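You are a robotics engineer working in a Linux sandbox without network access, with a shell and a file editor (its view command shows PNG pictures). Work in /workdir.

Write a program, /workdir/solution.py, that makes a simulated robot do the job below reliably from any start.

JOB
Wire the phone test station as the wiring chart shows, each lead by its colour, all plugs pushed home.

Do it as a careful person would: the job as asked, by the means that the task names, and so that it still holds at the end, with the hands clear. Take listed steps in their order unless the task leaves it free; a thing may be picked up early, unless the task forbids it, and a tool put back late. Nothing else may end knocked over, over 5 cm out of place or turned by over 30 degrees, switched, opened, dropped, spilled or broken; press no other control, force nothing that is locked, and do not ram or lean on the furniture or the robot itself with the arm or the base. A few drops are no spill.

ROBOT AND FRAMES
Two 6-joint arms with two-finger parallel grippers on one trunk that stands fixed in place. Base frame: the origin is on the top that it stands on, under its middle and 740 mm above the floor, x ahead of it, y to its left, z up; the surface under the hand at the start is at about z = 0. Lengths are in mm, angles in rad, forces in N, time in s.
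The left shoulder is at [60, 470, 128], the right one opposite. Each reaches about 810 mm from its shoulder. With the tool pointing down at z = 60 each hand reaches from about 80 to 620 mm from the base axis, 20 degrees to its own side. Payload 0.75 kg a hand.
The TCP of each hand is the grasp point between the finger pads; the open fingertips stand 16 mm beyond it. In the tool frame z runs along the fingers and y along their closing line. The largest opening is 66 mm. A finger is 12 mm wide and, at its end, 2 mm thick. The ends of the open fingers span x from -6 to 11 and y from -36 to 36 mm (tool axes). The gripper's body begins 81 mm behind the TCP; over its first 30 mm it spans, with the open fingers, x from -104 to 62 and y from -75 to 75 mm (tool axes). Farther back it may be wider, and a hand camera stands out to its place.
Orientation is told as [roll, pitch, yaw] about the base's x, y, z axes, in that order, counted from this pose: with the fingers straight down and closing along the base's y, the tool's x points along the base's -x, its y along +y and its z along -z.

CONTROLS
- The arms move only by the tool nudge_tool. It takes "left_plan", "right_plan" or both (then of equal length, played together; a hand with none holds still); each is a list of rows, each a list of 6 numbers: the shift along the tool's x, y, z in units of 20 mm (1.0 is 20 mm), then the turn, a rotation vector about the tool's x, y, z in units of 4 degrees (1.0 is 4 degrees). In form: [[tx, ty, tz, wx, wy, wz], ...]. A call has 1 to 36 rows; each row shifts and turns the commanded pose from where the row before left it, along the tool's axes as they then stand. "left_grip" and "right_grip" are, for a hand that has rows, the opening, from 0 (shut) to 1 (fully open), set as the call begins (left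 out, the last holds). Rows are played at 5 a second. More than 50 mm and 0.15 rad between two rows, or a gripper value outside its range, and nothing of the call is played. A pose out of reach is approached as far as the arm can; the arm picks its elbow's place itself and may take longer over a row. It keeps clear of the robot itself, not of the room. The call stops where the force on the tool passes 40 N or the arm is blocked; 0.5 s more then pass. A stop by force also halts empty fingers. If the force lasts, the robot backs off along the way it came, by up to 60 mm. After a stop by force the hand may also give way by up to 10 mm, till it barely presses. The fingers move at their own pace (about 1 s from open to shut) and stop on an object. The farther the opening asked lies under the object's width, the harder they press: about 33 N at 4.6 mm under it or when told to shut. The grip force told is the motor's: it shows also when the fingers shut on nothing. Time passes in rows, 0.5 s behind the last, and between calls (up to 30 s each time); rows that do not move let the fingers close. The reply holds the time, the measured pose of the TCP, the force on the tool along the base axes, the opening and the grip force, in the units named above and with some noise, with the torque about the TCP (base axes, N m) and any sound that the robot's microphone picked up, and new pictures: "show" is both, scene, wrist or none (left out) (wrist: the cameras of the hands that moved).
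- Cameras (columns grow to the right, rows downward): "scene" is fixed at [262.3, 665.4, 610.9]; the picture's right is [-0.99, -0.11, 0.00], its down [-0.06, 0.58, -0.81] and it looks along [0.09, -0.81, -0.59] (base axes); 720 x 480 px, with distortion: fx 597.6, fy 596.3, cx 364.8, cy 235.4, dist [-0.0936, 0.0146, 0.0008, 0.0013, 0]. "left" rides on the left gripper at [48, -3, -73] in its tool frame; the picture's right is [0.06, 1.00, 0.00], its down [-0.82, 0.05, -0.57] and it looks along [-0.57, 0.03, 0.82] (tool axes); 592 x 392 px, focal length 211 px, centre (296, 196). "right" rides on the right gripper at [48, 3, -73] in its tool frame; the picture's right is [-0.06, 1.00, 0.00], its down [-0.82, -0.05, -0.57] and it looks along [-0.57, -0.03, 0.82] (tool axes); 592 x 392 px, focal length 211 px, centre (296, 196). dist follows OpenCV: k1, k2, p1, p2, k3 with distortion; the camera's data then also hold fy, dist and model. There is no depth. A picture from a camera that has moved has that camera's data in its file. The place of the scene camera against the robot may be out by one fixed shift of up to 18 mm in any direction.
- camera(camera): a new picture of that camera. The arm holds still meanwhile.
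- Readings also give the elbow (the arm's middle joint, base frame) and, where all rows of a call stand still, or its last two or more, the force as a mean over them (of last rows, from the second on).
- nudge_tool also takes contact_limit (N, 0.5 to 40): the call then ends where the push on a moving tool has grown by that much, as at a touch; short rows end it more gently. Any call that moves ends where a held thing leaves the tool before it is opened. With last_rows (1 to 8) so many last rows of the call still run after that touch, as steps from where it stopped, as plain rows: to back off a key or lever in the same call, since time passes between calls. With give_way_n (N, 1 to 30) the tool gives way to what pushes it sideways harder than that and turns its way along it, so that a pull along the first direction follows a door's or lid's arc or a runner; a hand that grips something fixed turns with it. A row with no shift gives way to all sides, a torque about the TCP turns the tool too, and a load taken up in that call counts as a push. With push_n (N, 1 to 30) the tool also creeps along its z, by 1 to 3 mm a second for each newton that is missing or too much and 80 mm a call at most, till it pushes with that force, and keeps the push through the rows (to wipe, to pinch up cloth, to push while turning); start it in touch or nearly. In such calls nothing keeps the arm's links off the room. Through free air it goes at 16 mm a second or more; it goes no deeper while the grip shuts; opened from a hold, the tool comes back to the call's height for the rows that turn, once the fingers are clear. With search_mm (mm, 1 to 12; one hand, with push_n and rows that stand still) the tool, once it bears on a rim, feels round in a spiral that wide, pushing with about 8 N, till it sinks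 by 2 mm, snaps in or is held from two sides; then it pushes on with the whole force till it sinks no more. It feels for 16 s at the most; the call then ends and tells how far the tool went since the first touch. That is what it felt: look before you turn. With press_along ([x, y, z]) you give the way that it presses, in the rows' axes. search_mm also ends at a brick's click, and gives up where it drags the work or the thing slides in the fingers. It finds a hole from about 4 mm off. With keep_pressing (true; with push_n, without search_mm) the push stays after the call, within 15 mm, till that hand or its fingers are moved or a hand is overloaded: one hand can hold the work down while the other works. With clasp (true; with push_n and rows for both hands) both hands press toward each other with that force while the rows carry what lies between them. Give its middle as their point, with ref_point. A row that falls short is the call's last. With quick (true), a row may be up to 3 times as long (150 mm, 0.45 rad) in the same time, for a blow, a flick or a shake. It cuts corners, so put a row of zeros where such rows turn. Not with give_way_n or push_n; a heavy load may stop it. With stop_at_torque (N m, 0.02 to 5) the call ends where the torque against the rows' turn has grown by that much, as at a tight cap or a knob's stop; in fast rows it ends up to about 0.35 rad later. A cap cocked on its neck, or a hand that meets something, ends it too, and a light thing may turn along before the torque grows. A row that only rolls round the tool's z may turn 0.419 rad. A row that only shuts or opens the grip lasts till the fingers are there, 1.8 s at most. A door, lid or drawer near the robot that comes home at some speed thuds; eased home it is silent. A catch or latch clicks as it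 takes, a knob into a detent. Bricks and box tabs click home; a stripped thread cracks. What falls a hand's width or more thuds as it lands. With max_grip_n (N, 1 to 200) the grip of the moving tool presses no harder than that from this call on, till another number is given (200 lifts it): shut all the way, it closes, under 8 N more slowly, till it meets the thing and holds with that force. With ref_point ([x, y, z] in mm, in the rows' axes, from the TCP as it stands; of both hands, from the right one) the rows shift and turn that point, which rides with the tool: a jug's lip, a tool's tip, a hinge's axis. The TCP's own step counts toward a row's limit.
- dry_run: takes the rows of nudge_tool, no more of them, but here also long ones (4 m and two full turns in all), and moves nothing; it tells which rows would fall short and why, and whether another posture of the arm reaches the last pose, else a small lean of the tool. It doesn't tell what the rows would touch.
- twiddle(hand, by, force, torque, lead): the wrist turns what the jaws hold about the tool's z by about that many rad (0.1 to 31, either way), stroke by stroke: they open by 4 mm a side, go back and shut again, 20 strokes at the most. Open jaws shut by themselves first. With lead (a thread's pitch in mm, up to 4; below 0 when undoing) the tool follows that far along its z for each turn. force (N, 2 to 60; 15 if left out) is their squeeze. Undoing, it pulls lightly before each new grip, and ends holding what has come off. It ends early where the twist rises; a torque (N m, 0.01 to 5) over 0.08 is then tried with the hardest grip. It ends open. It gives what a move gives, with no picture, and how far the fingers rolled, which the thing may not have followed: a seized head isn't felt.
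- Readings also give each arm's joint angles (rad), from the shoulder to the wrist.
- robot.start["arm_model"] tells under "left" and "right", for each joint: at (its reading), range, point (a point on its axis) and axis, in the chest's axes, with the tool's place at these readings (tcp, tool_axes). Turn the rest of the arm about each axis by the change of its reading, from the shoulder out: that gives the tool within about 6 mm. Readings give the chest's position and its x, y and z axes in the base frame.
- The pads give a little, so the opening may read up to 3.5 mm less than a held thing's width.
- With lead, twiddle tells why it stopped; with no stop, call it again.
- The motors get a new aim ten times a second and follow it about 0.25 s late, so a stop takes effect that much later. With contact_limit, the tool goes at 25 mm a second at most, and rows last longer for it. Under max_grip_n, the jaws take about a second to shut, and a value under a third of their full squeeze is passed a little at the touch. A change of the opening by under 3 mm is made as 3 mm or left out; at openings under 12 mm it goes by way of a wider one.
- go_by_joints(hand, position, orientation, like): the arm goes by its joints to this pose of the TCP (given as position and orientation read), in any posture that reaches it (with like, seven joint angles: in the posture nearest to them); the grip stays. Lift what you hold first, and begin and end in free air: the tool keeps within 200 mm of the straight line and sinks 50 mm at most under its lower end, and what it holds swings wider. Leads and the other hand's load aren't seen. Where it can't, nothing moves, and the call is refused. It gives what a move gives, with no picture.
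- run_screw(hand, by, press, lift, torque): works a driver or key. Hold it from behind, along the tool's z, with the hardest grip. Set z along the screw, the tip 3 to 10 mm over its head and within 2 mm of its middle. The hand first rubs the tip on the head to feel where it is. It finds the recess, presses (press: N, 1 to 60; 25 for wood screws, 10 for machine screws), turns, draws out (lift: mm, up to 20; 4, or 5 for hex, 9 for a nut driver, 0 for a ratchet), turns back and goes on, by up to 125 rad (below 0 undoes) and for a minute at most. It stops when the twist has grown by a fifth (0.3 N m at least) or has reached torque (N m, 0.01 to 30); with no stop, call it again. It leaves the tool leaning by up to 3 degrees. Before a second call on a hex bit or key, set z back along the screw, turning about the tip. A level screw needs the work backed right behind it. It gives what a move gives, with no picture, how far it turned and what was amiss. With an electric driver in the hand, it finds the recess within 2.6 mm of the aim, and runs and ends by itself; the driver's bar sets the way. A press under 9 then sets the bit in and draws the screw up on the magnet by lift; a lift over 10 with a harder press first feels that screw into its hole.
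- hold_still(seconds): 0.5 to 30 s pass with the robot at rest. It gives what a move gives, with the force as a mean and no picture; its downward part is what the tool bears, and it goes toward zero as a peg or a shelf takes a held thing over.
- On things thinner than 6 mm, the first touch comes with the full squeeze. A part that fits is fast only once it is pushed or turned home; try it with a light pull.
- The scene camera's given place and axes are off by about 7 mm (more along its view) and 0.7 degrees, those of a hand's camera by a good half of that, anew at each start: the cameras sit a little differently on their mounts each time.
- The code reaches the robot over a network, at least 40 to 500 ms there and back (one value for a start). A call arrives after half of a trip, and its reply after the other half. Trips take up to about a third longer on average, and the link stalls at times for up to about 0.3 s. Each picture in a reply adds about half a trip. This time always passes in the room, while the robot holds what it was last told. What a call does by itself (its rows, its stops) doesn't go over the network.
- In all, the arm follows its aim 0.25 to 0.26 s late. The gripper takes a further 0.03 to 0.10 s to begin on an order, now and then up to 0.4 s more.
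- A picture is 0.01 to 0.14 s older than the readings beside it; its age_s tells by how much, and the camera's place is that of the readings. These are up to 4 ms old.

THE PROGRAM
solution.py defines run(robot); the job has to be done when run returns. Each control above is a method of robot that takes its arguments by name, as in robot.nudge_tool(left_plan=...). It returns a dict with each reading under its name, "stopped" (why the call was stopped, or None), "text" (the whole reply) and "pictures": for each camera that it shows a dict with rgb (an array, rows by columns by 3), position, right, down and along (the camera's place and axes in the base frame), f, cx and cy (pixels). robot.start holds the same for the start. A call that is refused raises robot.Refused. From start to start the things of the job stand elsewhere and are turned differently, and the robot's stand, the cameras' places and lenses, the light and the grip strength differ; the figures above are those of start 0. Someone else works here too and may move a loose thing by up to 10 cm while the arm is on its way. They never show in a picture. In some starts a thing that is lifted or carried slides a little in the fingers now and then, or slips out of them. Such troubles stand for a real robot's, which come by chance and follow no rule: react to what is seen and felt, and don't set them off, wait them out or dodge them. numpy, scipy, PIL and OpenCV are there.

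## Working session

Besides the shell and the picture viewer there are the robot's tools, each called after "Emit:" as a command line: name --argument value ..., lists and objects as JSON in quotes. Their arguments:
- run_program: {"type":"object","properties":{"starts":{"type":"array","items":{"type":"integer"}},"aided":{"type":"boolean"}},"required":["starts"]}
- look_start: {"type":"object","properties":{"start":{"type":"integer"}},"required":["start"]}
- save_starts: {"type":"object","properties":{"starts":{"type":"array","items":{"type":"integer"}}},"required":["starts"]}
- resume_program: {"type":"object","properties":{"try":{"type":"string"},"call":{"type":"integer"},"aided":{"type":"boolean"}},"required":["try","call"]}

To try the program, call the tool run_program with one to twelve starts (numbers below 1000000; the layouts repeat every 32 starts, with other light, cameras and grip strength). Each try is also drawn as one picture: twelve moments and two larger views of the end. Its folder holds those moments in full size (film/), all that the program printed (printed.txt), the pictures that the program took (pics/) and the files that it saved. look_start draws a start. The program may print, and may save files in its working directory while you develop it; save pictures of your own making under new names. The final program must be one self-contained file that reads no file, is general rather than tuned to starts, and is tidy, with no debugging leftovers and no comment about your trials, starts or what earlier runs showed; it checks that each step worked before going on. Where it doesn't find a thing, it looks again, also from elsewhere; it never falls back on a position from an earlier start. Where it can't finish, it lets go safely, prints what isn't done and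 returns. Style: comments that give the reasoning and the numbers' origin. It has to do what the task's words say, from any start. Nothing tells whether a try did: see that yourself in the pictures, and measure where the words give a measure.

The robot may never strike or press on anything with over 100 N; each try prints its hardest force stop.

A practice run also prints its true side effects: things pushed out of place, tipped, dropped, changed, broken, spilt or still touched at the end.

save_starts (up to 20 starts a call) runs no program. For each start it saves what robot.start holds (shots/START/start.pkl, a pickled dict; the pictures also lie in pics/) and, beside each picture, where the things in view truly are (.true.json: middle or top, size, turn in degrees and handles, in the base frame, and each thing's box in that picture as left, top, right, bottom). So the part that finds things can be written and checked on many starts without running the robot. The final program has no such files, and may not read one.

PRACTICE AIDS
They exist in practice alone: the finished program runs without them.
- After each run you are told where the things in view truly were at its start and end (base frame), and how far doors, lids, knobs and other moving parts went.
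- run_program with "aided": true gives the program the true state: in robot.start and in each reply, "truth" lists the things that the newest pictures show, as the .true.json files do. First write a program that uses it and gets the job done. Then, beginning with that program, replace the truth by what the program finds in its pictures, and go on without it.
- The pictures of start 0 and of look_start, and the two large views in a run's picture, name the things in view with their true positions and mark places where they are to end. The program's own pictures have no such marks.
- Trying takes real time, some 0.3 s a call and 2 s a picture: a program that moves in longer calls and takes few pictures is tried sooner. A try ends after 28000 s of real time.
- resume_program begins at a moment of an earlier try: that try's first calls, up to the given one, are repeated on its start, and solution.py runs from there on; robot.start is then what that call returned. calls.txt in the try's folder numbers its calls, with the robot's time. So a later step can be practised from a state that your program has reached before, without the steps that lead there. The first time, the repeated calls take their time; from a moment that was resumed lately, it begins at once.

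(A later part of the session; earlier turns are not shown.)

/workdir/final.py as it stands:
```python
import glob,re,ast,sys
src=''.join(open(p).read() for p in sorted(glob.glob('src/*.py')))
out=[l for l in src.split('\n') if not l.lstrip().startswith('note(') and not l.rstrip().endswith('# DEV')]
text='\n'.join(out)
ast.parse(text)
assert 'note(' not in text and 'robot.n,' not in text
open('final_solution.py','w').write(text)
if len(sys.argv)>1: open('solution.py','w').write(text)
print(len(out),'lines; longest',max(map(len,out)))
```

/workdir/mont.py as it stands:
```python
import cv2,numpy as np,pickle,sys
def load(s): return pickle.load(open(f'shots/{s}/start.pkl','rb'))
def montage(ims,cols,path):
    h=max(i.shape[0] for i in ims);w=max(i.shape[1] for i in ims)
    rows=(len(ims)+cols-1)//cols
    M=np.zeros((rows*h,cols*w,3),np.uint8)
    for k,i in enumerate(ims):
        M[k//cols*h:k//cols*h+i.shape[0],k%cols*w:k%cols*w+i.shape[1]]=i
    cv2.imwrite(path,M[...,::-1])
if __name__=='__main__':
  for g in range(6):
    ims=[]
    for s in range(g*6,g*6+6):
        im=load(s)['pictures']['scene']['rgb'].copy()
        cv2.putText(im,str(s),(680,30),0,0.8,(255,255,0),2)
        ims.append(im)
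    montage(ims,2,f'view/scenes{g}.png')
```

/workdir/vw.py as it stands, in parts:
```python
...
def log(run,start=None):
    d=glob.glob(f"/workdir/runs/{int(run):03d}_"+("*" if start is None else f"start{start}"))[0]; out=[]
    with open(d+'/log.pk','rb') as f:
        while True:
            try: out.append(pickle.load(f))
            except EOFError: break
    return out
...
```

```bash
cd /workdir && cat > endt.py <<'E'
from vw import *
import sys,glob
# last true place of each plug that any picture of an aided run showed
for d in sorted(glob.glob(f'runs/{int(sys.argv[1]):03d}_start*')):
    s=int(d.split('start')[1])
    if len(sys.argv)>2 and str(s) not in sys.argv[2:]: continue
    last={}
    for n,(_,_,o) in enumerate(log(int(sys.argv[1]),s)):
        for t in o.get('truth') or []:
            if 'plug' in t['name']: last[t['name']]=(n,t['centre'])
    print(s,last)
E
python3 endt.py 52 837716; python3 sm.py 052 747738 680158 848953 484815 740882 | fold -w 230; grep -c SETBACK runs/052_*/notes.txt | tr '\n' ' '
```

```text
837716 {'wide yellow plug': (305, [430.0, 198.0, 40.0]), 'narrow yellow plug': (305, [429.0, 285.0, 40.0]), 'wide black plug': (305, [430.0, 142.0, 39.0]), 'narrow black plug': (305, [429.0, -50.0, 40.0]), 'wide red plug': (305, [430.0, -141.0, 40.0]), 'narrow red plug': (305, [429.0, 50.0, 40.0]), 'wide blue plug': (305, [430.0, -265.0, 39.0]), 'narrow blue plug': (305, [429.0, -189.0, 40.0])}
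== 484815 | S red/blue| PASS yellow black 344| 21 Y>READER c0 P shift| 41 Y>battery c0 P shift| 55 Y>battery c0 P shift| 72 Y>battery c0 P shift| PASS red blue -1| 107 R>OUT c11 P shift| 123 R>green c0 +| 149 B>IN c0 +| 173 B>POWE
R c0 +| 199 R>OUT c0 +| 229 K>pink c0 +| 255 K>PHONE c0 +| 280 Y>battery c12 +| 304 Y>READER c92 shift| 321 Y>READER c0 +
== 680158 | S red/blue| PASS yellow black 277| 21 Y>READER c0 P shift| 38 Y>battery c0 P shift| PASS red blue 11| 72 R>OUT c0 P shift| 89 R>green c0 P shift| 112 B>IN c0 +| 137 B>POWER c0 +| 163 R>green c0 +| 189 R>OUT c0 +| 213 K
>pink c0 shift| 228 K>pink c0 shift| 246 K>pink c0 +| 273 K>PHONE c0 +| 298 Y>READER c122 +| 322 Y>battery c69 !326 the plug isn't where it was| 329 Y>battery c68 shift !334 the plug isn't where it was| 337 Y>battery c64 shift-CAB
LE w1.9| 347 Y>battery c0 +
== 740882 | S blue/yellow| PASS blue red -230| 20 B>IN c0 P shift| 38 B>POWER c0 +| 64 R>OUT c0 +| PASS black yellow -5| 94 K>pink c0 -| I 119 pink 0.57 4.2 0| I 120 pink 0.41 1.9 0| I 121 pink 0.56 4.2 0| 138 K>PHONE c0 P shift| 
158 Y>READER c0 +| 181 Y>battery c0 - +| 218 K>PHONE c0 +| 243 R>green c0 shift| 259 R>green c0 shift| 278 R>green c0 +| 307 B>IN c0 +| I 341 pink 0.28 -1.9 -1| I 342 pink 0.45 -1.3 0
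== 747738 | S | PASS blue red -308| 20 B>IN c0 P shift| 39 B>POWER c0 +| 64 R>OUT c0 +| PASS yellow black 258| 93 Y>READER c0 P shift| 111 Y>battery c0 P shift| 132 K>pink c0 shift| 147 K>pink c0 shift| 164 K>pink c0 +| 190 K>PHON
E c0 +| 229 Y>READER c11 + shift-CABLE| 274 Y>it c0 w2.2| 285 R>green c0 +| 308 B>IN c0 +| 342 Y>battery c0 shift-CABLE w1.9| 352 Y>battery c0 shift| 368 Y>battery c0 - +
== 848953 | S blue/red| PASS blue red -202| 20 B>IN c0 +| 47 B>POWER c0 +| 71 R>OUT c0 +| PASS yellow black 285| 99 Y>READER c0 P shift !111 stopped in row 8 (left hand): the| 114 Y>READER c0 P shift| 132 Y>battery c0 P shift| 151
 K>pink c0 shift| 168 K>pink c0 +| 196 K>PHONE c0 +| 223 Y>battery c0 +| 249 Y>READER c213 !253 the plug isn't where it was| 256 Y>READER c204 shift-CABLE w2.4| 265 Y>READER c43 +| 290 R>green c0 shift| 306 R>green c0 +
runs/052_start20912/notes.txt:0 runs/052_start296417/notes.txt:0 runs/052_start39452/notes.txt:0 runs/052_start4324/notes.txt:0 runs/052_start484815/notes.txt:0 runs/052_start524159/notes.txt:0 runs/052_start680158/notes.txt:2 runs/052_start740882/notes.txt:0 runs/052_start747738/notes.txt:0 runs/052_start837716/notes.txt:0 runs/052_start848953/notes.txt:2 runs/052_start859955/notes.txt:0 
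```

```bash
cd /workdir && python3 final.py x && wc -l solution.py && python3 -m py_compile solution.py && grep -n -i -E "truth|open\(|DEV|pickle|\.save|imwrite" solution.py | head -20; head -40 solution.py
```

```text
2215 lines; longest 120
2214 solution.py
6:1. Each hand finds the row of devices. Every later picture of it corrects that hand's readings.
98:    STIFFNESS = np.array([75, 250, 200, 50, 100, 25])               # N m per rad, from pushes on a device
275:class Device:
290:    return Device((152, 76, 48), colour, place, (5, 143.5, 66), -np.array(colour) + np.array(DARK) / 2,
295:DEVICES = {
296:    "reader": Device((119, 69.5, 56), WARM, 275, (9, 34.5, 55.5)),
297:    "computer": Device((124, 124, 63), DARK, 160, (27.5, 96, 104.5)),
300:    "meter": Device((69.5, 94, 59), DARK, -175, (15, 54, 74.5)),
301:    "charger": Device((100, 65.5, 59), WHITE, -275),
528:    def devices(self):
529:        return {name: self.station @ shifted(np.eye(4), Y * device.place) for name, device in DEVICES.items()}
558:        """The devices' visible edge points (in the station's frame), where the picture has an
562:            rows, points, pixels, normals = view.outline(DEVICES[name].edges, invert(camera) @ pose)
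568:                                     DEVICES[other].low - 1, DEVICES[other].high + 1)
569:            parts.append(np.c_[points + Y * DEVICES[name].place, pixels, normals,
570:                               DEVICES[name].edges[rows, 10:13]][clear])
576:        """Slides each device's outline over the bench and takes the best-fitting row of them."""
581:        for name, device in DEVICES.items():
587:                    if abs(grid[..., 1].mean() - device.place) > 260:
589:                    rows, points, _, normals = view.outline(device.edges[::2],
"""Wires the phone test station: four leads, eight plugs, each pushed home in its socket.

The readings are some millimetres and degrees off, and a socket takes a plug within one
millimetre, so all fine work goes by the hand cameras:

1. Each hand finds the row of devices. Every later picture of it corrects that hand's readings.
2. The leads are looked over, and those that change places are lifted across one another
   before they are plugged in, so that none can draw another's plug out.
3. Each plug is taken by its sides, seen between the pads, brought before its socket and
   pushed ever harder till it snaps in.
4. All sockets are inspected, and what isn't home is done again.

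Lengths are in mm, angles in rad and forces in N. A pose is a 4 x 4 matrix, in the base frame unless told otherwise.
"""

import copy
import itertools

import cv2
import numpy as np
from scipy.spatial.transform import Rotation


class Setback(Exception):
    """A step didn't work, and may be tried again."""


# ---------------------------------------------------------------- geometry

FINGERS_DOWN = np.diag([-1.0, 1.0, -1.0])   # the tool's axes at orientation [0, 0, 0]


def turn(vector):
    return cv2.Rodrigues(np.asarray(vector, float))[0]


def turn_vector(matrix):
    return Rotation.from_matrix(matrix).as_rotvec()
```

Emit:
run_program --starts '[323882,421005,894262,197664,508357,314101,285422,774568,600029,600024,600026,600012]'

```text
start 323882: the program ran to its end; ended at 647 s after 319 calls; force stops 0; side effects: none; picture: runs/053_start323882/film.png
truly, at the start (base frame, mm): yellow test lead middle [197.0, -11.0, 3.0]; wide yellow plug middle [309.0, 38.0, 5.0], turned -84.0 degrees; narrow yellow plug middle [316.0, -32.0, 4.0], turned -84.0 degrees; black test lead middle [209.0, 206.0, 2.0]; wide black plug middle [327.0, 179.0, 5.0], turned -120.0 degrees; narrow black plug middle [292.0, 119.0, 4.0], turned -120.0 degrees; red test lead middle [186.0, -163.0, 2.0]; wide red plug middle [304.0, -193.0, 5.0], turned -121.0 degrees; narrow red plug middle [266.0, -253.0, 4.0], turned -121.0 degrees; blue test lead middle [137.0, -39.0, 2.0]; wide blue plug middle [257.0, -19.0, 5.0], turned -98.0 degrees; narrow blue plug middle [246.0, -89.0, 4.0], turned -98.0 degrees; wiring chart middle [625.0, 16.0, 162.0], turned -93.0 degrees
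truly, at the end (base frame, mm): yellow test lead middle [277.0, 182.0, 21.0]; wide yellow plug middle [380.0, 148.0, 40.0], turned -90.0 degrees; narrow yellow plug middle [379.0, 235.0, 40.0], turned -90.0 degrees; black test lead middle [274.0, -4.0, 20.0]; wide black plug middle [380.0, 92.0, 39.0], turned -90.0 degrees; narrow black plug middle [379.0, -100.0, 40.0], turned -91.0 degrees; red test lead middle [296.0, -98.0, 23.0]; wide red plug middle [380.0, -191.0, 40.0], turned -90.0 degrees; narrow red plug middle [379.0, 0.0, 40.0], turned -89.0 degrees; blue test lead middle [275.0, -273.0, 23.0]; wide blue plug middle [380.0, -315.0, 40.0], turned -91.0 degrees; narrow blue plug middle [379.0, -239.0, 41.0], turned -90.0 degrees; yellow cloth middle [331.0, 573.0, 25.0], its own corners [[373.0, 461.0, 3.0], [357.0, 569.0, 11.0], [219.0, 648.0, 3.0], [417.0, 637.0, 3.0]], 27% lying open

start 421005: the program ran to its end; ended at 769 s after 318 calls; force stops 0; side effects: none; picture: runs/053_start421005/film.png
truly, at the start (base frame, mm): yellow test lead middle [147.0, 3.0, 2.0]; wide yellow plug middle [236.0, 86.0, 5.0], turned -64.0 degrees; narrow yellow plug middle [266.0, 23.0, 4.0], turned -64.0 degrees; black test lead middle [143.0, 205.0, 2.0]; wide black plug middle [245.0, 271.0, 5.0], turned -74.0 degrees; narrow black plug middle [263.0, 204.0, 4.0], turned -74.0 degrees; red test lead middle [183.0, -148.0, 3.0]; wide red plug middle [301.0, -187.0, 5.0], turned -121.0 degrees; narrow red plug middle [256.0, -238.0, 4.0], turned -125.0 degrees; blue test lead middle [185.0, -85.0, 3.0]; wide blue plug middle [308.0, -65.0, 5.0], turned -97.0 degrees; narrow blue plug middle [293.0, -128.0, 4.0], turned -95.0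 degrees; wiring chart middle [550.0, 73.0, 162.0], turned -92.0 degrees
truly, at the end (base frame, mm): yellow test lead middle [226.0, 235.0, 22.0]; wide yellow plug middle [330.0, 198.0, 40.0], turned -90.0 degrees; narrow yellow plug middle [329.0, 285.0, 41.0], turned -90.0 degrees; black test lead middle [224.0, 46.0, 20.0]; wide black plug middle [330.0, 142.0, 40.0], turned -90.0 degrees; narrow black plug middle [329.0, -50.0, 40.0], turned -91.0 degrees; red test lead middle [246.0, -47.0, 22.0]; wide red plug middle [330.0, -141.0, 40.0], turned -90.0 degrees; narrow red plug middle [329.0, 50.0, 40.0], turned -89.0 degrees; blue test lead middle [225.0, -225.0, 21.0]; wide blue plug middle [330.0, -265.0, 39.0], turned -90.0 degrees; narrow blue plug middle [329.0, -189.0, 40.0], turned -90.0 degrees; yellow cloth middle [281.0, 623.0, 25.0], its own corners [[323.0, 511.0, 3.0], [307.0, 619.0, 11.0], [169.0, 698.0, 3.0], [367.0, 687.0, 3.0]], 27% lying open

start 894262: the program ran to its end; ended at 802 s after 345 calls; force stops 0; side effects: none; picture: runs/053_start894262/film.png
truly, at the start (base frame, mm): yellow test lead middle [141.0, 118.0, 4.0]; wide yellow plug middle [243.0, 178.0, 5.0], turned -74.0 degrees; narrow yellow plug middle [261.0, 111.0, 4.0], turned -74.0 degrees; black test lead middle [111.0, 235.0, 2.0]; wide black plug middle [189.0, 328.0, 5.0], turned -56.0 degrees; narrow black plug middle [226.0, 269.0, 4.0], turned -56.0 degrees; red test lead middle [75.0, -163.0, 2.0]; wide red plug middle [193.0, -132.0, 5.0], turned -92.0 degrees; narrow red plug middle [189.0, -202.0, 4.0], turned -92.0 degrees; blue test lead middle [-13.0, 131.0, 2.0]; wide blue plug middle [108.0, 129.0, 5.0], turned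 -108.0 degrees; narrow blue plug middle [86.0, 62.0, 4.0], turned -108.0 degrees; yellow cloth middle [232.0, 673.0, 25.0], its own corners [[273.0, 561.0, 3.0], [257.0, 669.0, 11.0], [119.0, 748.0, 3.0], [317.0, 737.0, 3.0]], 27% lying open; wiring chart middle [527.0, 144.0, 162.0], turned -92.0 degrees
truly, at the end (base frame, mm): yellow test lead middle [191.0, 252.0, 24.0]; wide yellow plug middle [280.0, 248.0, 40.0], turned -90.0 degrees; narrow yellow plug middle [279.0, 335.0, 40.0], turned -90.0 degrees; black test lead middle [179.0, 116.0, 19.0]; wide black plug middle [280.0, 192.0, 40.0], turned -91.0 degrees; narrow black plug middle [279.0, 0.0, 40.0], turned -91.0 degrees; red test lead middle [203.0, 20.0, 28.0]; wide red plug middle [280.0, -91.0, 40.0], turned -90.0 degrees; narrow red plug middle [279.0, 100.0, 40.0], turned -89.0 degrees; blue test lead middle [175.0, -171.0, 21.0]; wide blue plug middle [280.0, -215.0, 40.0], turned -91.0 degrees; narrow blue plug middle [279.0, -139.0, 40.0], turned -90.0 degrees; yellow cloth middle [232.0, 673.0, 25.0], its own corners [[273.0, 561.0, 3.0], [257.0, 669.0, 11.0], [119.0, 748.0, 3.0], [317.0, 737.0, 3.0]], 27% lying open; wiring chart middle [527.0, 144.0, 162.0], turned -92.0 degrees

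start 197664: the program ran to its end; ended at 741 s after 336 calls; force stops 0; side effects: none; picture: runs/053_start197664/film.png
truly, at the start (base frame, mm): yellow test lead middle [218.0, 50.0, 2.0]; wide yellow plug middle [338.0, 68.0, 5.0], turned -99.0 degrees; narrow yellow plug middle [327.0, -1.0, 4.0], turned -99.0 degrees; black test lead middle [280.0, 153.0, 2.0]; wide black plug middle [391.0, 204.0, 5.0], turned -82.0 degrees; narrow black plug middle [399.0, 134.0, 4.0], turned -82.0 degrees; red test lead middle [145.0, -144.0, 3.0]; wide red plug middle [260.0, -106.0, 5.0], turned -88.0 degrees; narrow red plug middle [261.0, -175.0, 5.0], turned -88.0 degrees; blue test lead middle [291.0, -171.0, 2.0]; wide blue plug middle [375.0, -82.0, 5.0], turned -60.0 degrees; narrow blue plug middle [409.0, -143.0, 4.0], turned -60.0 degrees; wiring chart middle [644.0, -98.0, 162.0], turned -98.0 degrees
truly, at the end (base frame, mm): yellow test lead middle [326.0, 191.0, 21.0]; wide yellow plug middle [430.0, 148.0, 40.0], turned -90.0 degrees; narrow yellow plug middle [429.0, 235.0, 40.0], turned -90.0 degrees; black test lead middle [324.0, -4.0, 20.0]; wide black plug middle [430.0, 92.0, 40.0], turned -90.0 degrees; narrow black plug middle [429.0, -100.0, 40.0], turned -90.0 degrees; red test lead middle [345.0, -97.0, 23.0]; wide red plug middle [431.0, -191.0, 40.0], turned -90.0 degrees; narrow red plug middle [429.0, -1.0, 40.0], turned -87.0 degrees; blue test lead middle [325.0, -281.0, 22.0]; wide blue plug middle [431.0, -315.0, 40.0], turned -90.0 degrees; narrow blue plug middle [429.0, -239.0, 40.0], turned -90.0 degrees

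start 508357: the program ran to its end; ended at 767 s after 359 calls; force stops 0; side effects: none; picture: runs/053_start508357/film.png
truly, at the start (base frame, mm): yellow test lead middle [204.0, 137.0, 4.0]; wide yellow plug middle [323.0, 136.0, 5.0], turned -110.0 degrees; narrow yellow plug middle [305.0, 67.0, 4.0], turned -108.0 degrees; black test lead middle [286.0, 201.0, 2.0]; wide black plug middle [369.0, 292.0, 5.0], turned -59.0 degrees; narrow black plug middle [401.0, 230.0, 4.0], turned -59.0 degrees; red test lead middle [156.0, -154.0, 2.0]; wide red plug middle [272.0, -118.0, 5.0], turned -90.0 degrees; narrow red plug middle [271.0, -188.0, 4.0], turned -90.0 degrees; blue test lead middle [170.0, 3.0, 2.0]; wide blue plug middle [291.0, 3.0, 5.0], turned -107.0 degrees; narrow blue plug middle [270.0, -64.0, 4.0], turned -107.0 degrees; wiring chart middle [646.0, -65.0, 162.0], turned -94.0 degrees
truly, at the end (base frame, mm): yellow test lead middle [326.0, 233.0, 22.0]; wide yellow plug middle [430.0, 198.0, 39.0], turned -90.0 degrees; narrow yellow plug middle [429.0, 285.0, 40.0], turned -90.0 degrees; black test lead middle [324.0, 46.0, 20.0]; wide black plug middle [430.0, 142.0, 40.0], turned -90.0 degrees; narrow black plug middle [429.0, -50.0, 40.0], turned -90.0 degrees; red test lead middle [337.0, -46.0, 33.0]; wide red plug middle [430.0, -141.0, 40.0], turned -91.0 degrees; narrow red plug middle [429.0, 50.0, 40.0], turned -90.0 degrees; blue test lead middle [326.0, -227.0, 19.0]; wide blue plug middle [430.0, -265.0, 40.0], turned -90.0 degrees; narrow blue plug middle [429.0, -189.0, 40.0], turned -90.0 degrees; yellow cloth middle [381.0, 623.0, 25.0], its own corners [[423.0, 511.0, 3.0], [407.0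, 619.0, 11.0], [269.0, 698.0, 3.0], [467.0, 687.0, 3.0]], 27% lying open

start 314101: the program ran to its end; ended at 655 s after 286 calls; force stops 0; side effects: none; picture: runs/053_start314101/film.png
truly, at the start (base frame, mm): yellow test lead middle [276.0, 127.0, 3.0]; wide yellow plug middle [396.0, 130.0, 5.0], turned -106.0 degrees; narrow yellow plug middle [375.0, 63.0, 4.0], turned -106.0 degrees; black test lead middle [259.0, 276.0, 2.0]; wide black plug middle [374.0, 237.0, 5.0], turned -125.0 degrees; narrow black plug middle [333.0, 181.0, 4.0], turned -125.0 degrees; red test lead middle [192.0, -132.0, 2.0]; wide red plug middle [282.0, -50.0, 5.0], turned -64.0 degrees; narrow red plug middle [311.0, -113.0, 4.0], turned -64.0 degrees; blue test lead middle [176.0, 64.0, 2.0]; wide blue plug middle [295.0, 90.0, 5.0], turned -94.0 degrees; narrow blue plug middle [288.0, 20.0, 4.0], turned -94.0 degrees; wiring chart middle [646.0, -21.0, 162.0], turned -95.0 degrees
truly, at the end (base frame, mm): yellow test lead middle [331.0, 227.0, 21.0]; wide yellow plug middle [430.0, 198.0, 40.0], turned -90.0 degrees; narrow yellow plug middle [429.0, 285.0, 40.0], turned -89.0 degrees; black test lead middle [324.0, 46.0, 21.0]; wide black plug middle [430.0, 142.0, 40.0], turned -90.0 degrees; narrow black plug middle [429.0, -50.0, 40.0], turned -90.0 degrees; red test lead middle [346.0, -48.0, 22.0]; wide red plug middle [430.0, -141.0, 40.0], turned -90.0 degrees; narrow red plug middle [429.0, 50.0, 40.0], turned -90.0 degrees; blue test lead middle [325.0, -228.0, 20.0]; wide blue plug middle [430.0, -265.0, 39.0], turned -90.0 degrees; narrow blue plug middle [429.0, -189.0, 40.0], turned -90.0 degrees

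start 285422: the program ran to its end; ended at 658 s after 267 calls; force stops 0; side effects: none; picture: runs/053_start285422/film.png
truly, at the start (base frame, mm): yellow test lead middle [129.0, 165.0, 2.0]; wide yellow plug middle [250.0, 145.0, 5.0], turned -110.0 degrees; narrow yellow plug middle [218.0, 85.0, 4.0], turned -117.0 degrees; black test lead middle [103.0, 294.0, 2.0]; wide black plug middle [239.0, 284.0, 5.0], turned -101.0 degrees; red test lead middle [108.0, -196.0, 2.0]; wide red plug middle [208.0, -126.0, 5.0], turned -72.0 degrees; narrow red plug middle [228.0, -193.0, 4.0], turned -72.0 degrees; blue test lead middle [196.0, 1.0, 2.0]; wide blue plug middle [315.0, -27.0, 5.0], turned -120.0 degrees; narrow blue plug middle [278.0, -87.0, 4.0], turned -120.0 degrees; wiring chart middle [575.0, 6.0, 162.0], turned -89.0 degrees; yellow cloth middle [281.0, 623.0, 25.0], its own corners [[323.0, 511.0, 3.0], [307.0, 619.0, 11.0], [169.0, 698.0, 3.0], [367.0, 687.0, 3.0]], 27% lying open
truly, at the end (base frame, mm): yellow test lead middle [226.0, 244.0, 22.0]; wide yellow plug middle [330.0, 198.0, 40.0], turned -90.0 degrees; narrow yellow plug middle [329.0, 285.0, 40.0], turned -90.0 degrees; black test lead middle [224.0, 45.0, 20.0]; wide black plug middle [330.0, 142.0, 40.0], turned -90.0 degrees; narrow black plug middle [329.0, -50.0, 40.0], turned -90.0 degrees; red test lead middle [243.0, -48.0, 27.0]; wide red plug middle [330.0, -141.0, 40.0], turned -91.0 degrees; narrow red plug middle [329.0, 50.0, 40.0], turned -90.0 degrees; blue test lead middle [225.0, -221.0, 21.0]; wide blue plug middle [330.0, -265.0, 40.0], turned -90.0 degrees; narrow blue plug middle [329.0, -189.0, 40.0], turned -90.0 degrees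; yellow cloth middle [281.0, 623.0, 25.0], its own corners [[323.0, 511.0, 3.0], [307.0, 619.0, 11.0], [169.0, 698.0, 3.0], [367.0, 687.0, 3.0]], 27% lying open

start 774568: the program ran to its end; ended at 716 s after 330 calls; force stops 0; side effects: none; picture: runs/053_start774568/film.png
truly, at the start (base frame, mm): yellow test lead middle [216.0, 73.0, 2.0]; wide yellow plug middle [318.0, 139.0, 5.0], turned -74.0 degrees; narrow yellow plug middle [336.0, 71.0, 4.0], turned -74.0 degrees; black test lead middle [212.0, 303.0, 2.0]; wide black plug middle [332.0, 283.0, 5.0], turned -116.0 degrees; narrow black plug middle [301.0, 221.0, 4.0], turned -116.0 degrees; red test lead middle [84.0, -99.0, 4.0]; wide red plug middle [208.0, -78.0, 5.0], turned -98.0 degrees; narrow red plug middle [189.0, -151.0, 5.0], turned -97.0 degrees; blue test lead middle [183.0, -89.0, 2.0]; wide blue plug middle [257.0, 9.0, 5.0], turned -53.0 degrees; narrow blue plug middle [295.0, -50.0, 4.0], turned -53.0 degrees; yellow cloth middle [332.0, 673.0, 25.0], its own corners [[373.0, 561.0, 3.0], [357.0, 669.0, 11.0], [219.0, 748.0, 3.0], [417.0, 737.0, 3.0]], 27% lying open; power bank shell middle [315.0, -825.0, 17.0], turned 0.0 degrees
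truly, at the end (base frame, mm): wide yellow plug middle [380.0, 248.0, 41.0], turned -90.0 degrees; black test lead middle [274.0, 95.0, 20.0]; wide black plug middle [380.0, 192.0, 40.0], turned -90.0 degrees; narrow black plug middle [379.0, 0.0, 40.0], turned -90.0 degrees; red test lead middle [295.0, 3.0, 23.0]; wide red plug middle [380.0, -91.0, 40.0], turned -90.0 degrees; narrow red plug middle [379.0, 100.0, 40.0], turned -88.0 degrees; blue test lead middle [275.0, -183.0, 22.0]; wide blue plug middle [380.0, -215.0, 40.0], turned -90.0 degrees; narrow blue plug middle [379.0, -139.0, 40.0], turned -89.0 degrees; yellow cloth middle [332.0, 673.0, 25.0], its own corners [[373.0, 561.0, 3.0], [357.0, 669.0, 11.0], [219.0, 748.0, 3.0], [417.0, 737.0, 3.0]], 27% lying open

start 600029: the program ran to its end; ended at 605 s after 296 calls; force stops 0; side effects: none; picture: runs/053_start600029/film.png
truly, at the start (base frame, mm): yellow test lead middle [118.0, 81.0, 2.0]; wide yellow plug middle [235.0, 114.0, 5.0], turned -94.0 degrees; narrow yellow plug middle [232.0, 44.0, 4.0], turned -91.0 degrees; black test lead middle [131.0, 165.0, 2.0]; wide black plug middle [236.0, 224.0, 5.0], turned -77.0 degrees; narrow black plug middle [252.0, 156.0, 4.0], turned -79.0 degrees; red test lead middle [101.0, -133.0, 2.0]; wide red plug middle [201.0, -60.0, 5.0], turned -71.0 degrees; narrow red plug middle [219.0, -128.0, 4.0], turned -73.0 degrees; blue test lead middle [144.0, -58.0, 3.0]; wide blue plug middle [256.0, -15.0, 5.0], turned -85.0 degrees; narrow blue plug middle [262.0, -85.0, 4.0], turned -85.0 degrees; wiring chart middle [535.0, -21.0, 162.0], turned -93.0 degrees; yellow cloth middle [281.0, 623.0, 25.0], its own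 corners [[323.0, 511.0, 3.0], [307.0, 619.0, 11.0], [169.0, 698.0, 3.0], [367.0, 687.0, 3.0]], 27% lying open
truly, at the end (base frame, mm): yellow test lead middle [225.0, 243.0, 21.0]; wide yellow plug middle [330.0, 198.0, 39.0], turned -91.0 degrees; narrow yellow plug middle [329.0, 285.0, 40.0], turned -90.0 degrees; black test lead middle [224.0, 46.0, 19.0]; wide black plug middle [330.0, 142.0, 40.0], turned -90.0 degrees; narrow black plug middle [329.0, -50.0, 40.0], turned -91.0 degrees; red test lead middle [244.0, -48.0, 26.0]; wide red plug middle [330.0, -141.0, 40.0], turned -91.0 degrees; narrow red plug middle [329.0, 50.0, 41.0], turned -90.0 degrees; blue test lead middle [225.0, -229.0, 19.0]; wide blue plug middle [330.0, -264.0, 40.0], turned -91.0 degrees; narrow blue plug middle [329.0, -189.0, 39.0], turned -90.0 degrees

start 600024: the program ran to its end; ended at 1098 s after 512 calls; force stops 0; side effects: none; picture: runs/053_start600024/film.png
truly, at the start (base frame, mm): yellow test lead middle [252.0, 36.0, 3.0]; wide yellow plug middle [330.0, 130.0, 5.0], turned -57.0 degrees; narrow yellow plug middle [368.0, 71.0, 4.0], turned -57.0 degrees; black test lead middle [243.0, 307.0, 2.0]; wide black plug middle [360.0, 269.0, 5.0], turned -125.0 degrees; narrow black plug middle [317.0, 214.0, 4.0], turned -125.0 degrees; red test lead middle [204.0, -233.0, 2.0]; wide red plug middle [286.0, -143.0, 5.0], turned -59.0 degrees; narrow red plug middle [321.0, -204.0, 4.0], turned -59.0 degrees; blue test lead middle [272.0, -54.0, 4.0]; wide blue plug middle [363.0, -6.0, 5.0], turned -60.0 degrees; narrow blue plug middle [397.0, -67.0, 4.0], turned -60.0 degrees; wiring chart middle [659.0, 72.0, 162.0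], turned -92.0 degrees
truly, at the end (base frame, mm): yellow test lead middle [326.0, 242.0, 22.0]; wide yellow plug middle [430.0, 198.0, 40.0], turned -90.0 degrees; narrow yellow plug middle [429.0, 285.0, 40.0], turned -90.0 degrees; black test lead middle [324.0, 45.0, 19.0]; wide black plug middle [430.0, 142.0, 40.0], turned -89.0 degrees; narrow black plug middle [429.0, -50.0, 40.0], turned -90.0 degrees; red test lead middle [356.0, -63.0, 27.0]; wide red plug middle [430.0, -141.0, 40.0], turned -91.0 degrees; narrow red plug middle [429.0, 50.0, 40.0], turned -89.0 degrees; blue test lead middle [374.0, -171.0, 24.0]; wide blue plug middle [430.0, -265.0, 40.0], turned -92.0 degrees; narrow blue plug middle [429.0, -189.0, 40.0], turned -90.0 degrees; yellow cloth middle [382.0, 623.0, 25.0], its own corners [[423.0, 511.0, 3.0], [407.0, 619.0, 11.0], [269.0, 698.0, 3.0], [467.0, 687.0, 3.0]], 27% lying open

start 600026: the program ran to its end; ended at 881 s after 408 calls; force stops 0; side effects: none; picture: runs/053_start600026/film.png
truly, at the start (base frame, mm): yellow test lead middle [246.0, 4.0, 2.0]; wide yellow plug middle [333.0, 58.0, 5.0], turned -53.0 degrees; narrow yellow plug middle [374.0, 2.0, 4.0], turned -53.0 degrees; black test lead middle [217.0, 254.0, 2.0]; wide black plug middle [335.0, 225.0, 5.0], turned -121.0 degrees; narrow black plug middle [298.0, 165.0, 4.0], turned -121.0 degrees; red test lead middle [209.0, -231.0, 2.0]; wide red plug middle [327.0, -202.0, 5.0], turned -93.0 degrees; narrow red plug middle [322.0, -272.0, 4.0], turned -93.0 degrees; blue test lead middle [173.0, -58.0, 2.0]; wide blue plug middle [295.0, -62.0, 5.0], turned -109.0 degrees; narrow blue plug middle [271.0, -128.0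, 4.0], turned -109.0 degrees; wiring chart middle [609.0, -51.0, 162.0], turned -87.0 degrees
truly, at the end (base frame, mm): yellow test lead middle [324.0, 217.0, 23.0]; wide yellow plug middle [380.0, 148.0, 40.0], turned -91.0 degrees; narrow yellow plug middle [379.0, 235.0, 41.0], turned -90.0 degrees; black test lead middle [274.0, -3.0, 20.0]; wide black plug middle [380.0, 92.0, 40.0], turned -90.0 degrees; narrow black plug middle [379.0, -100.0, 40.0], turned -91.0 degrees; red test lead middle [294.0, -98.0, 25.0]; wide red plug middle [380.0, -191.0, 40.0], turned -90.0 degrees; narrow red plug middle [379.0, 0.0, 40.0], turned -90.0 degrees; blue test lead middle [276.0, -269.0, 21.0]; wide blue plug middle [381.0, -315.0, 40.0], turned -90.0 degrees; narrow blue plug middle [379.0, -239.0, 40.0], turned -90.0 degrees; yellow cloth middle [331.0, 573.0, 25.0], its own corners [[373.0, 461.0, 3.0], [357.0, 569.0, 11.0], [219.0, 648.0, 3.0], [417.0, 637.0, 3.0]], 27% lying open

start 600012: the program ran to its end; ended at 746 s after 361 calls; force stops 0; side effects: none; picture: runs/053_start600012/film.png
truly, at the start (base frame, mm): yellow test lead middle [269.0, 45.0, 3.0]; wide yellow plug middle [385.0, 5.0, 5.0], turned -126.0 degrees; narrow yellow plug middle [342.0, -50.0, 4.0], turned -125.0 degrees; black test lead middle [278.0, 125.0, 3.0]; wide black plug middle [368.0, 205.0, 5.0], turned -65.0 degrees; narrow black plug middle [398.0, 142.0, 4.0], turned -65.0 degrees; red test lead middle [165.0, -195.0, 2.0]; wide red plug middle [280.0, -232.0, 5.0], turned -124.0 degrees; narrow red plug middle [240.0, -289.0, 4.0], turned -124.0 degrees; blue test lead middle [217.0, -77.0, 2.0]; wide blue plug middle [335.0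, -103.0, 5.0], turned -119.0 degrees; narrow blue plug middle [300.0, -164.0, 4.0], turned -119.0 degrees; wiring chart middle [667.0, -74.0, 162.0], turned -91.0 degrees
truly, at the end (base frame, mm): yellow test lead middle [325.0, 140.0, 22.0]; wide yellow plug middle [430.0, 98.0, 40.0], turned -90.0 degrees; narrow yellow plug middle [429.0, 185.0, 40.0], turned -90.0 degrees; black test lead middle [324.0, -54.0, 19.0]; wide black plug middle [430.0, 42.0, 40.0], turned -90.0 degrees; narrow black plug middle [429.0, -150.0, 40.0], turned -91.0 degrees; red test lead middle [340.0, -142.0, 34.0]; wide red plug middle [430.0, -241.0, 40.0], turned -90.0 degrees; narrow red plug middle [429.0, -50.0, 40.0], turned -90.0 degrees; blue test lead middle [325.0, -325.0, 21.0]; wide blue plug middle [430.0, -365.0, 40.0], turned -91.0 degrees; narrow blue plug middle [429.0, -289.0, 39.0], turned -90.0 degrees; yellow cloth middle [382.0, 523.0, 25.0], its own corners [[423.0, 411.0, 3.0], [407.0, 519.0, 11.0], [269.0, 598.0, 3.0], [467.0, 587.0, 3.0]], 27% lying open
```

```bash
cd /workdir && for d in runs/053_start*; do echo "== $d"; cat $d/printed.txt | head -10; done; ls runs/053_start774568 runs/053_start774568/film; ls runs/053_start774568/pics | tail -30; cat sp.py
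```

```text
== runs/053_start197664
== runs/053_start285422
== runs/053_start314101
== runs/053_start323882
== runs/053_start421005
== runs/053_start508357
== runs/053_start600012
== runs/053_start600024
== runs/053_start600026
== runs/053_start600029
== runs/053_start774568
== runs/053_start894262
runs/053_start774568:
calls.txt
film
film.png
pics
printed.txt
solution.py

runs/053_start774568/film:
00_0s.png
01_27s.png
02_66s.png
03_90s.png
04_132s.png
05_170s.png
06_239s.png
07_301s.png
08_418s.png
09_517s.png
10_676s.png
11_716s.png
360_left.json
360_left.png
361_left.json
361_left.png
362_left.json
362_left.png
365_right.json
365_right.png
366_right.json
366_right.png
367_right.json
367_right.png
369_left.json
369_left.png
370_left.json
370_left.png
371_left.json
371_left.png
372_left.json
372_left.png
373_left.json
373_left.png
374_left.json
374_left.png
376_right.json
376_right.png
377_right.json
377_right.png
379_right.json
379_right.png
import sys,glob,cv2,numpy as np
from vw import *
# sp.py DIR idxlist [z]: pictures of a final-build run
d=sys.argv[1]; ims=[]; z=float(sys.argv[3]) if len(sys.argv)>3 else 0.7
for i in sys.argv[2].split(','):
    f=glob.glob(f'{d}/pics/{int(i):03d}_*.png')[0]; im=up(cv2.imread(f)[...,::-1])
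    im=np.uint8((im/255.)**0.7*255)
    ims.append(lab(cv2.resize(im,None,fx=z,fy=z,interpolation=cv2.INTER_AREA),i))
montage(ims,3,'view/a.png')
```

View /workdir/runs/053_start774568/film.png

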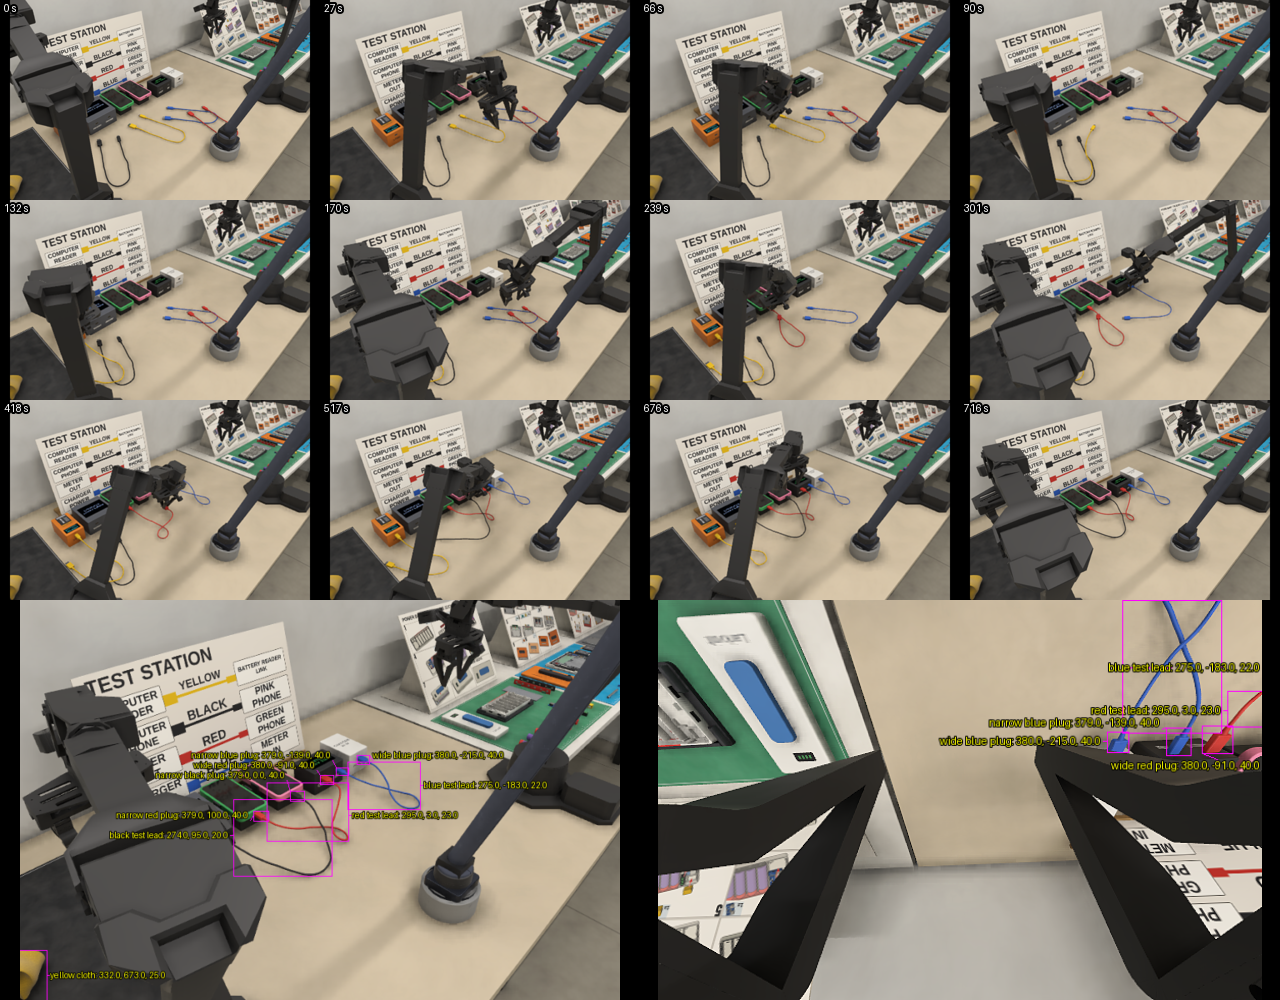

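```bash
cd /workdir && ls runs/053_start774568/pics/*.png | tail -24; tail -32 runs/053_start774568/calls.txt | cut -c1-140; python3 sp.py runs/053_start774568 357,358,359,360,361,362,369,370,371 0.9
```

```text
runs/053_start774568/pics/320_left.png
runs/053_start774568/pics/325_left.png
runs/053_start774568/pics/326_left.png
runs/053_start774568/pics/328_left.png
runs/053_start774568/pics/329_left.png
runs/053_start774568/pics/343_left.png
runs/053_start774568/pics/345_left.png
runs/053_start774568/pics/346_left.png
runs/053_start774568/pics/349_left.png
runs/053_start774568/pics/360_left.png
runs/053_start774568/pics/361_left.png
runs/053_start774568/pics/362_left.png
runs/053_start774568/pics/365_right.png
runs/053_start774568/pics/366_right.png
runs/053_start774568/pics/367_right.png
runs/053_start774568/pics/369_left.png
runs/053_start774568/pics/370_left.png
runs/053_start774568/pics/371_left.png
runs/053_start774568/pics/372_left.png
runs/053_start774568/pics/373_left.png
runs/053_start774568/pics/374_left.png
runs/053_start774568/pics/376_right.png
runs/053_start774568/pics/377_right.png
runs/053_start774568/pics/379_right.png
299 647.8 s nudge_tool
300 649.3 s nudge_tool
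301 651.0 s nudge_tool
302 652.3 s nudge_tool
303 653.8 s nudge_tool
304 655.7 s nudge_tool
305 656.8 s nudge_tool
306 658.8 s nudge_tool
307 661.0 s nudge_tool
308 663.1 s nudge_tool
309 664.8 s nudge_tool
310 666.6 s nudge_tool
311 668.3 s nudge_tool
312 671.2 s nudge_tool
313 673.3 s nudge_tool
314 675.8 s nudge_tool
315 679.7 s nudge_tool
316 683.0 s nudge_tool
317 684.9 s nudge_tool
318 686.8 s nudge_tool
319 689.5 s nudge_tool
320 691.8 s nudge_tool
321 693.9 s nudge_tool
322 695.8 s nudge_tool
323 697.9 s nudge_tool
324 700.4 s nudge_tool
325 702.5 s nudge_tool
326 706.4 s nudge_tool
327 709.7 s nudge_tool
328 711.5 s nudge_tool
329 713.4 s nudge_tool
330 716.1 s nudge_toolTraceback (most recent call last):
  File "/workdir/sp.py", line 6, in <module>
    f=glob.glob(f'{d}/pics/{int(i):03d}_*.png')[0]; im=up(cv2.imread(f)[...,::-1])
      ~~~~~~~~~~~~~~~~~~~~~~~~~~~~~~~~~~~~~~~~~^^^
IndexError: list index out of range
```

View /workdir/runs/053_start774568/film/10_676s.png

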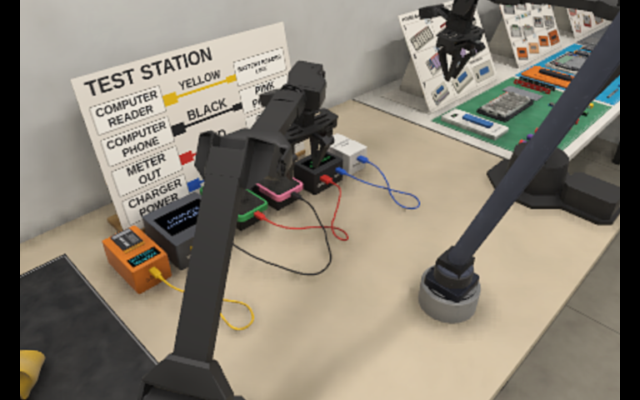

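```bash
cd /workdir && python3 sp.py runs/053_start774568 369,370,371,372,373,374 0.9
```

```text
(no output)
```

View /workdir/view/a.png

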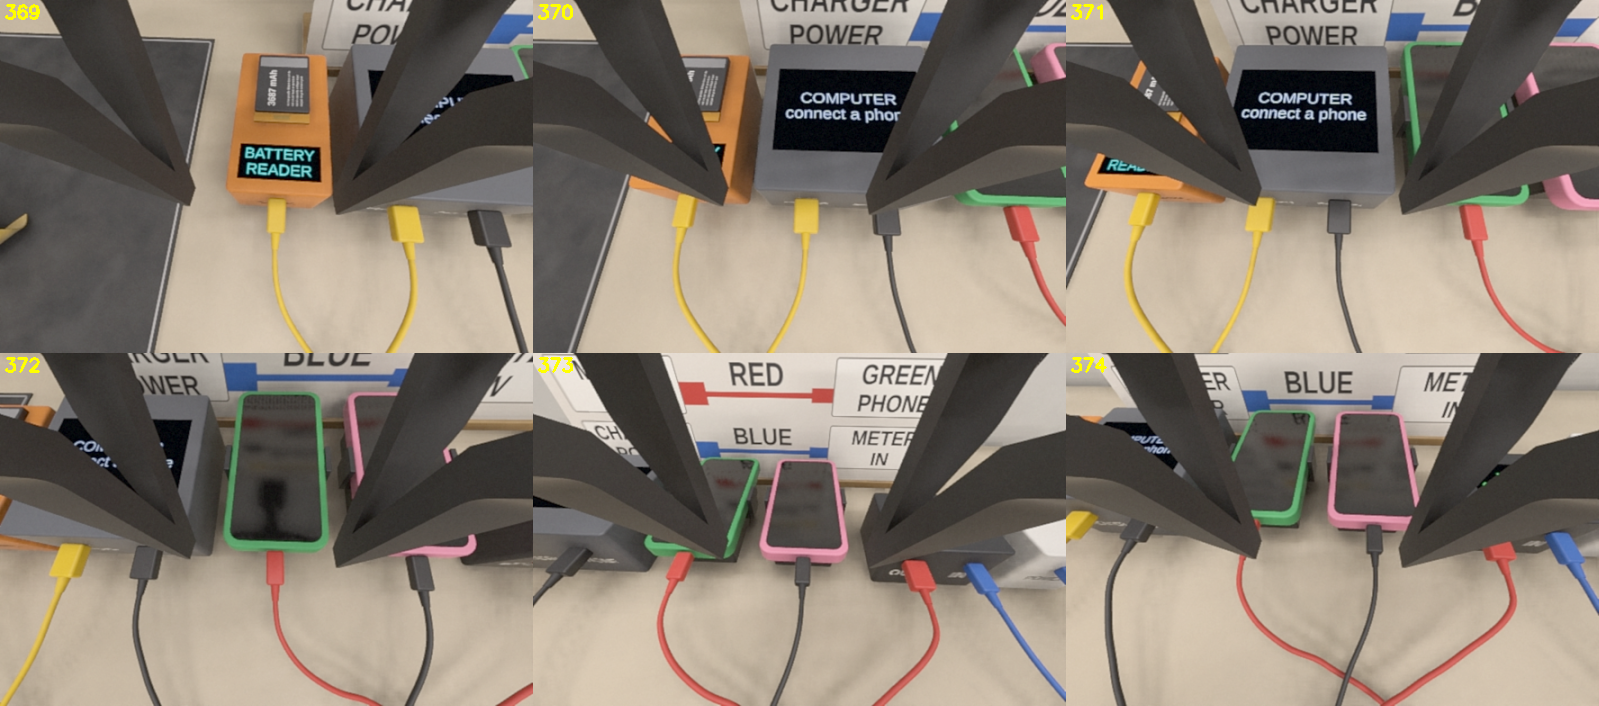

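```bash
cd /workdir && cmp solution.py runs/053_start600024/solution.py && echo same; ls runs/053_start600024/pics/*.png | wc -l; ls runs/053_start600024/pics/*.png | sed 's/.*\///; s/.png//' | tr '\n' ' '; echo; grep -v nudge_tool runs/053_start600024/calls.txt | head -20
```

```text
same
191
000_left 000_right 000_scene 001_right 002_right 005_left 007_left 008_left 010_left 011_left 012_left 014_left 015_left 018_right 019_right 021_right 022_right 024_right 027_left 028_left 030_left 033_right 037_right 042_right 051_left 053_left 054_left 055_left 057_left 058_left 061_right 062_right 063_right 065_right 066_right 067_right 069_right 070_right 071_right 073_right 076_right 081_right 090_right 091_right 092_right 094_right 098_right 104_right 108_right 109_right 113_right 122_right 123_right 125_right 128_right 134_right 141_right 142_right 145_right 151_right 152_right 153_right 154_right 168_right 169_right 172_right 179_right 180_right 181_right 182_right 200_right 201_right 202_right 206_right 210_right 219_left 220_left 221_left 222_left 223_left 224_left 225_left 227_left 230_left 235_left 242_left 243_left 244_left 247_left 252_left 259_right 260_right 264_right 271_right 272_right 273_right 274_right 289_left 290_left 292_left 293_left 296_left 300_left 308_left 309_left 310_left 311_left 312_left 315_left 319_left 320_left 321_left 323_left 335_left 336_left 340_left 345_left 346_left 347_left 348_left 361_left 362_left 365_left 369_left 370_left 371_left 372_left 387_right 388_right 389_right 390_right 394_right 399_right 406_left 408_right 412_right 416_right 423_left 424_left 425_left 428_left 434_left 435_left 436_left 442_left 443_left 446_left 454_left 455_left 456_left 463_left 464_left 467_left 471_left 472_left 473_left 479_left 480_left 484_left 489_left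 490_left 491_left 497_left 498_left 501_left 507_left 508_left 509_left 510_left 524_right 525_right 526_right 527_right 528_right 529_right 531_right 535_right 540_right 542_right 543_right 544_right 559_left 560_left 561_left 562_left 564_right 565_right 566_right 567_right 568_right 569_right 
```

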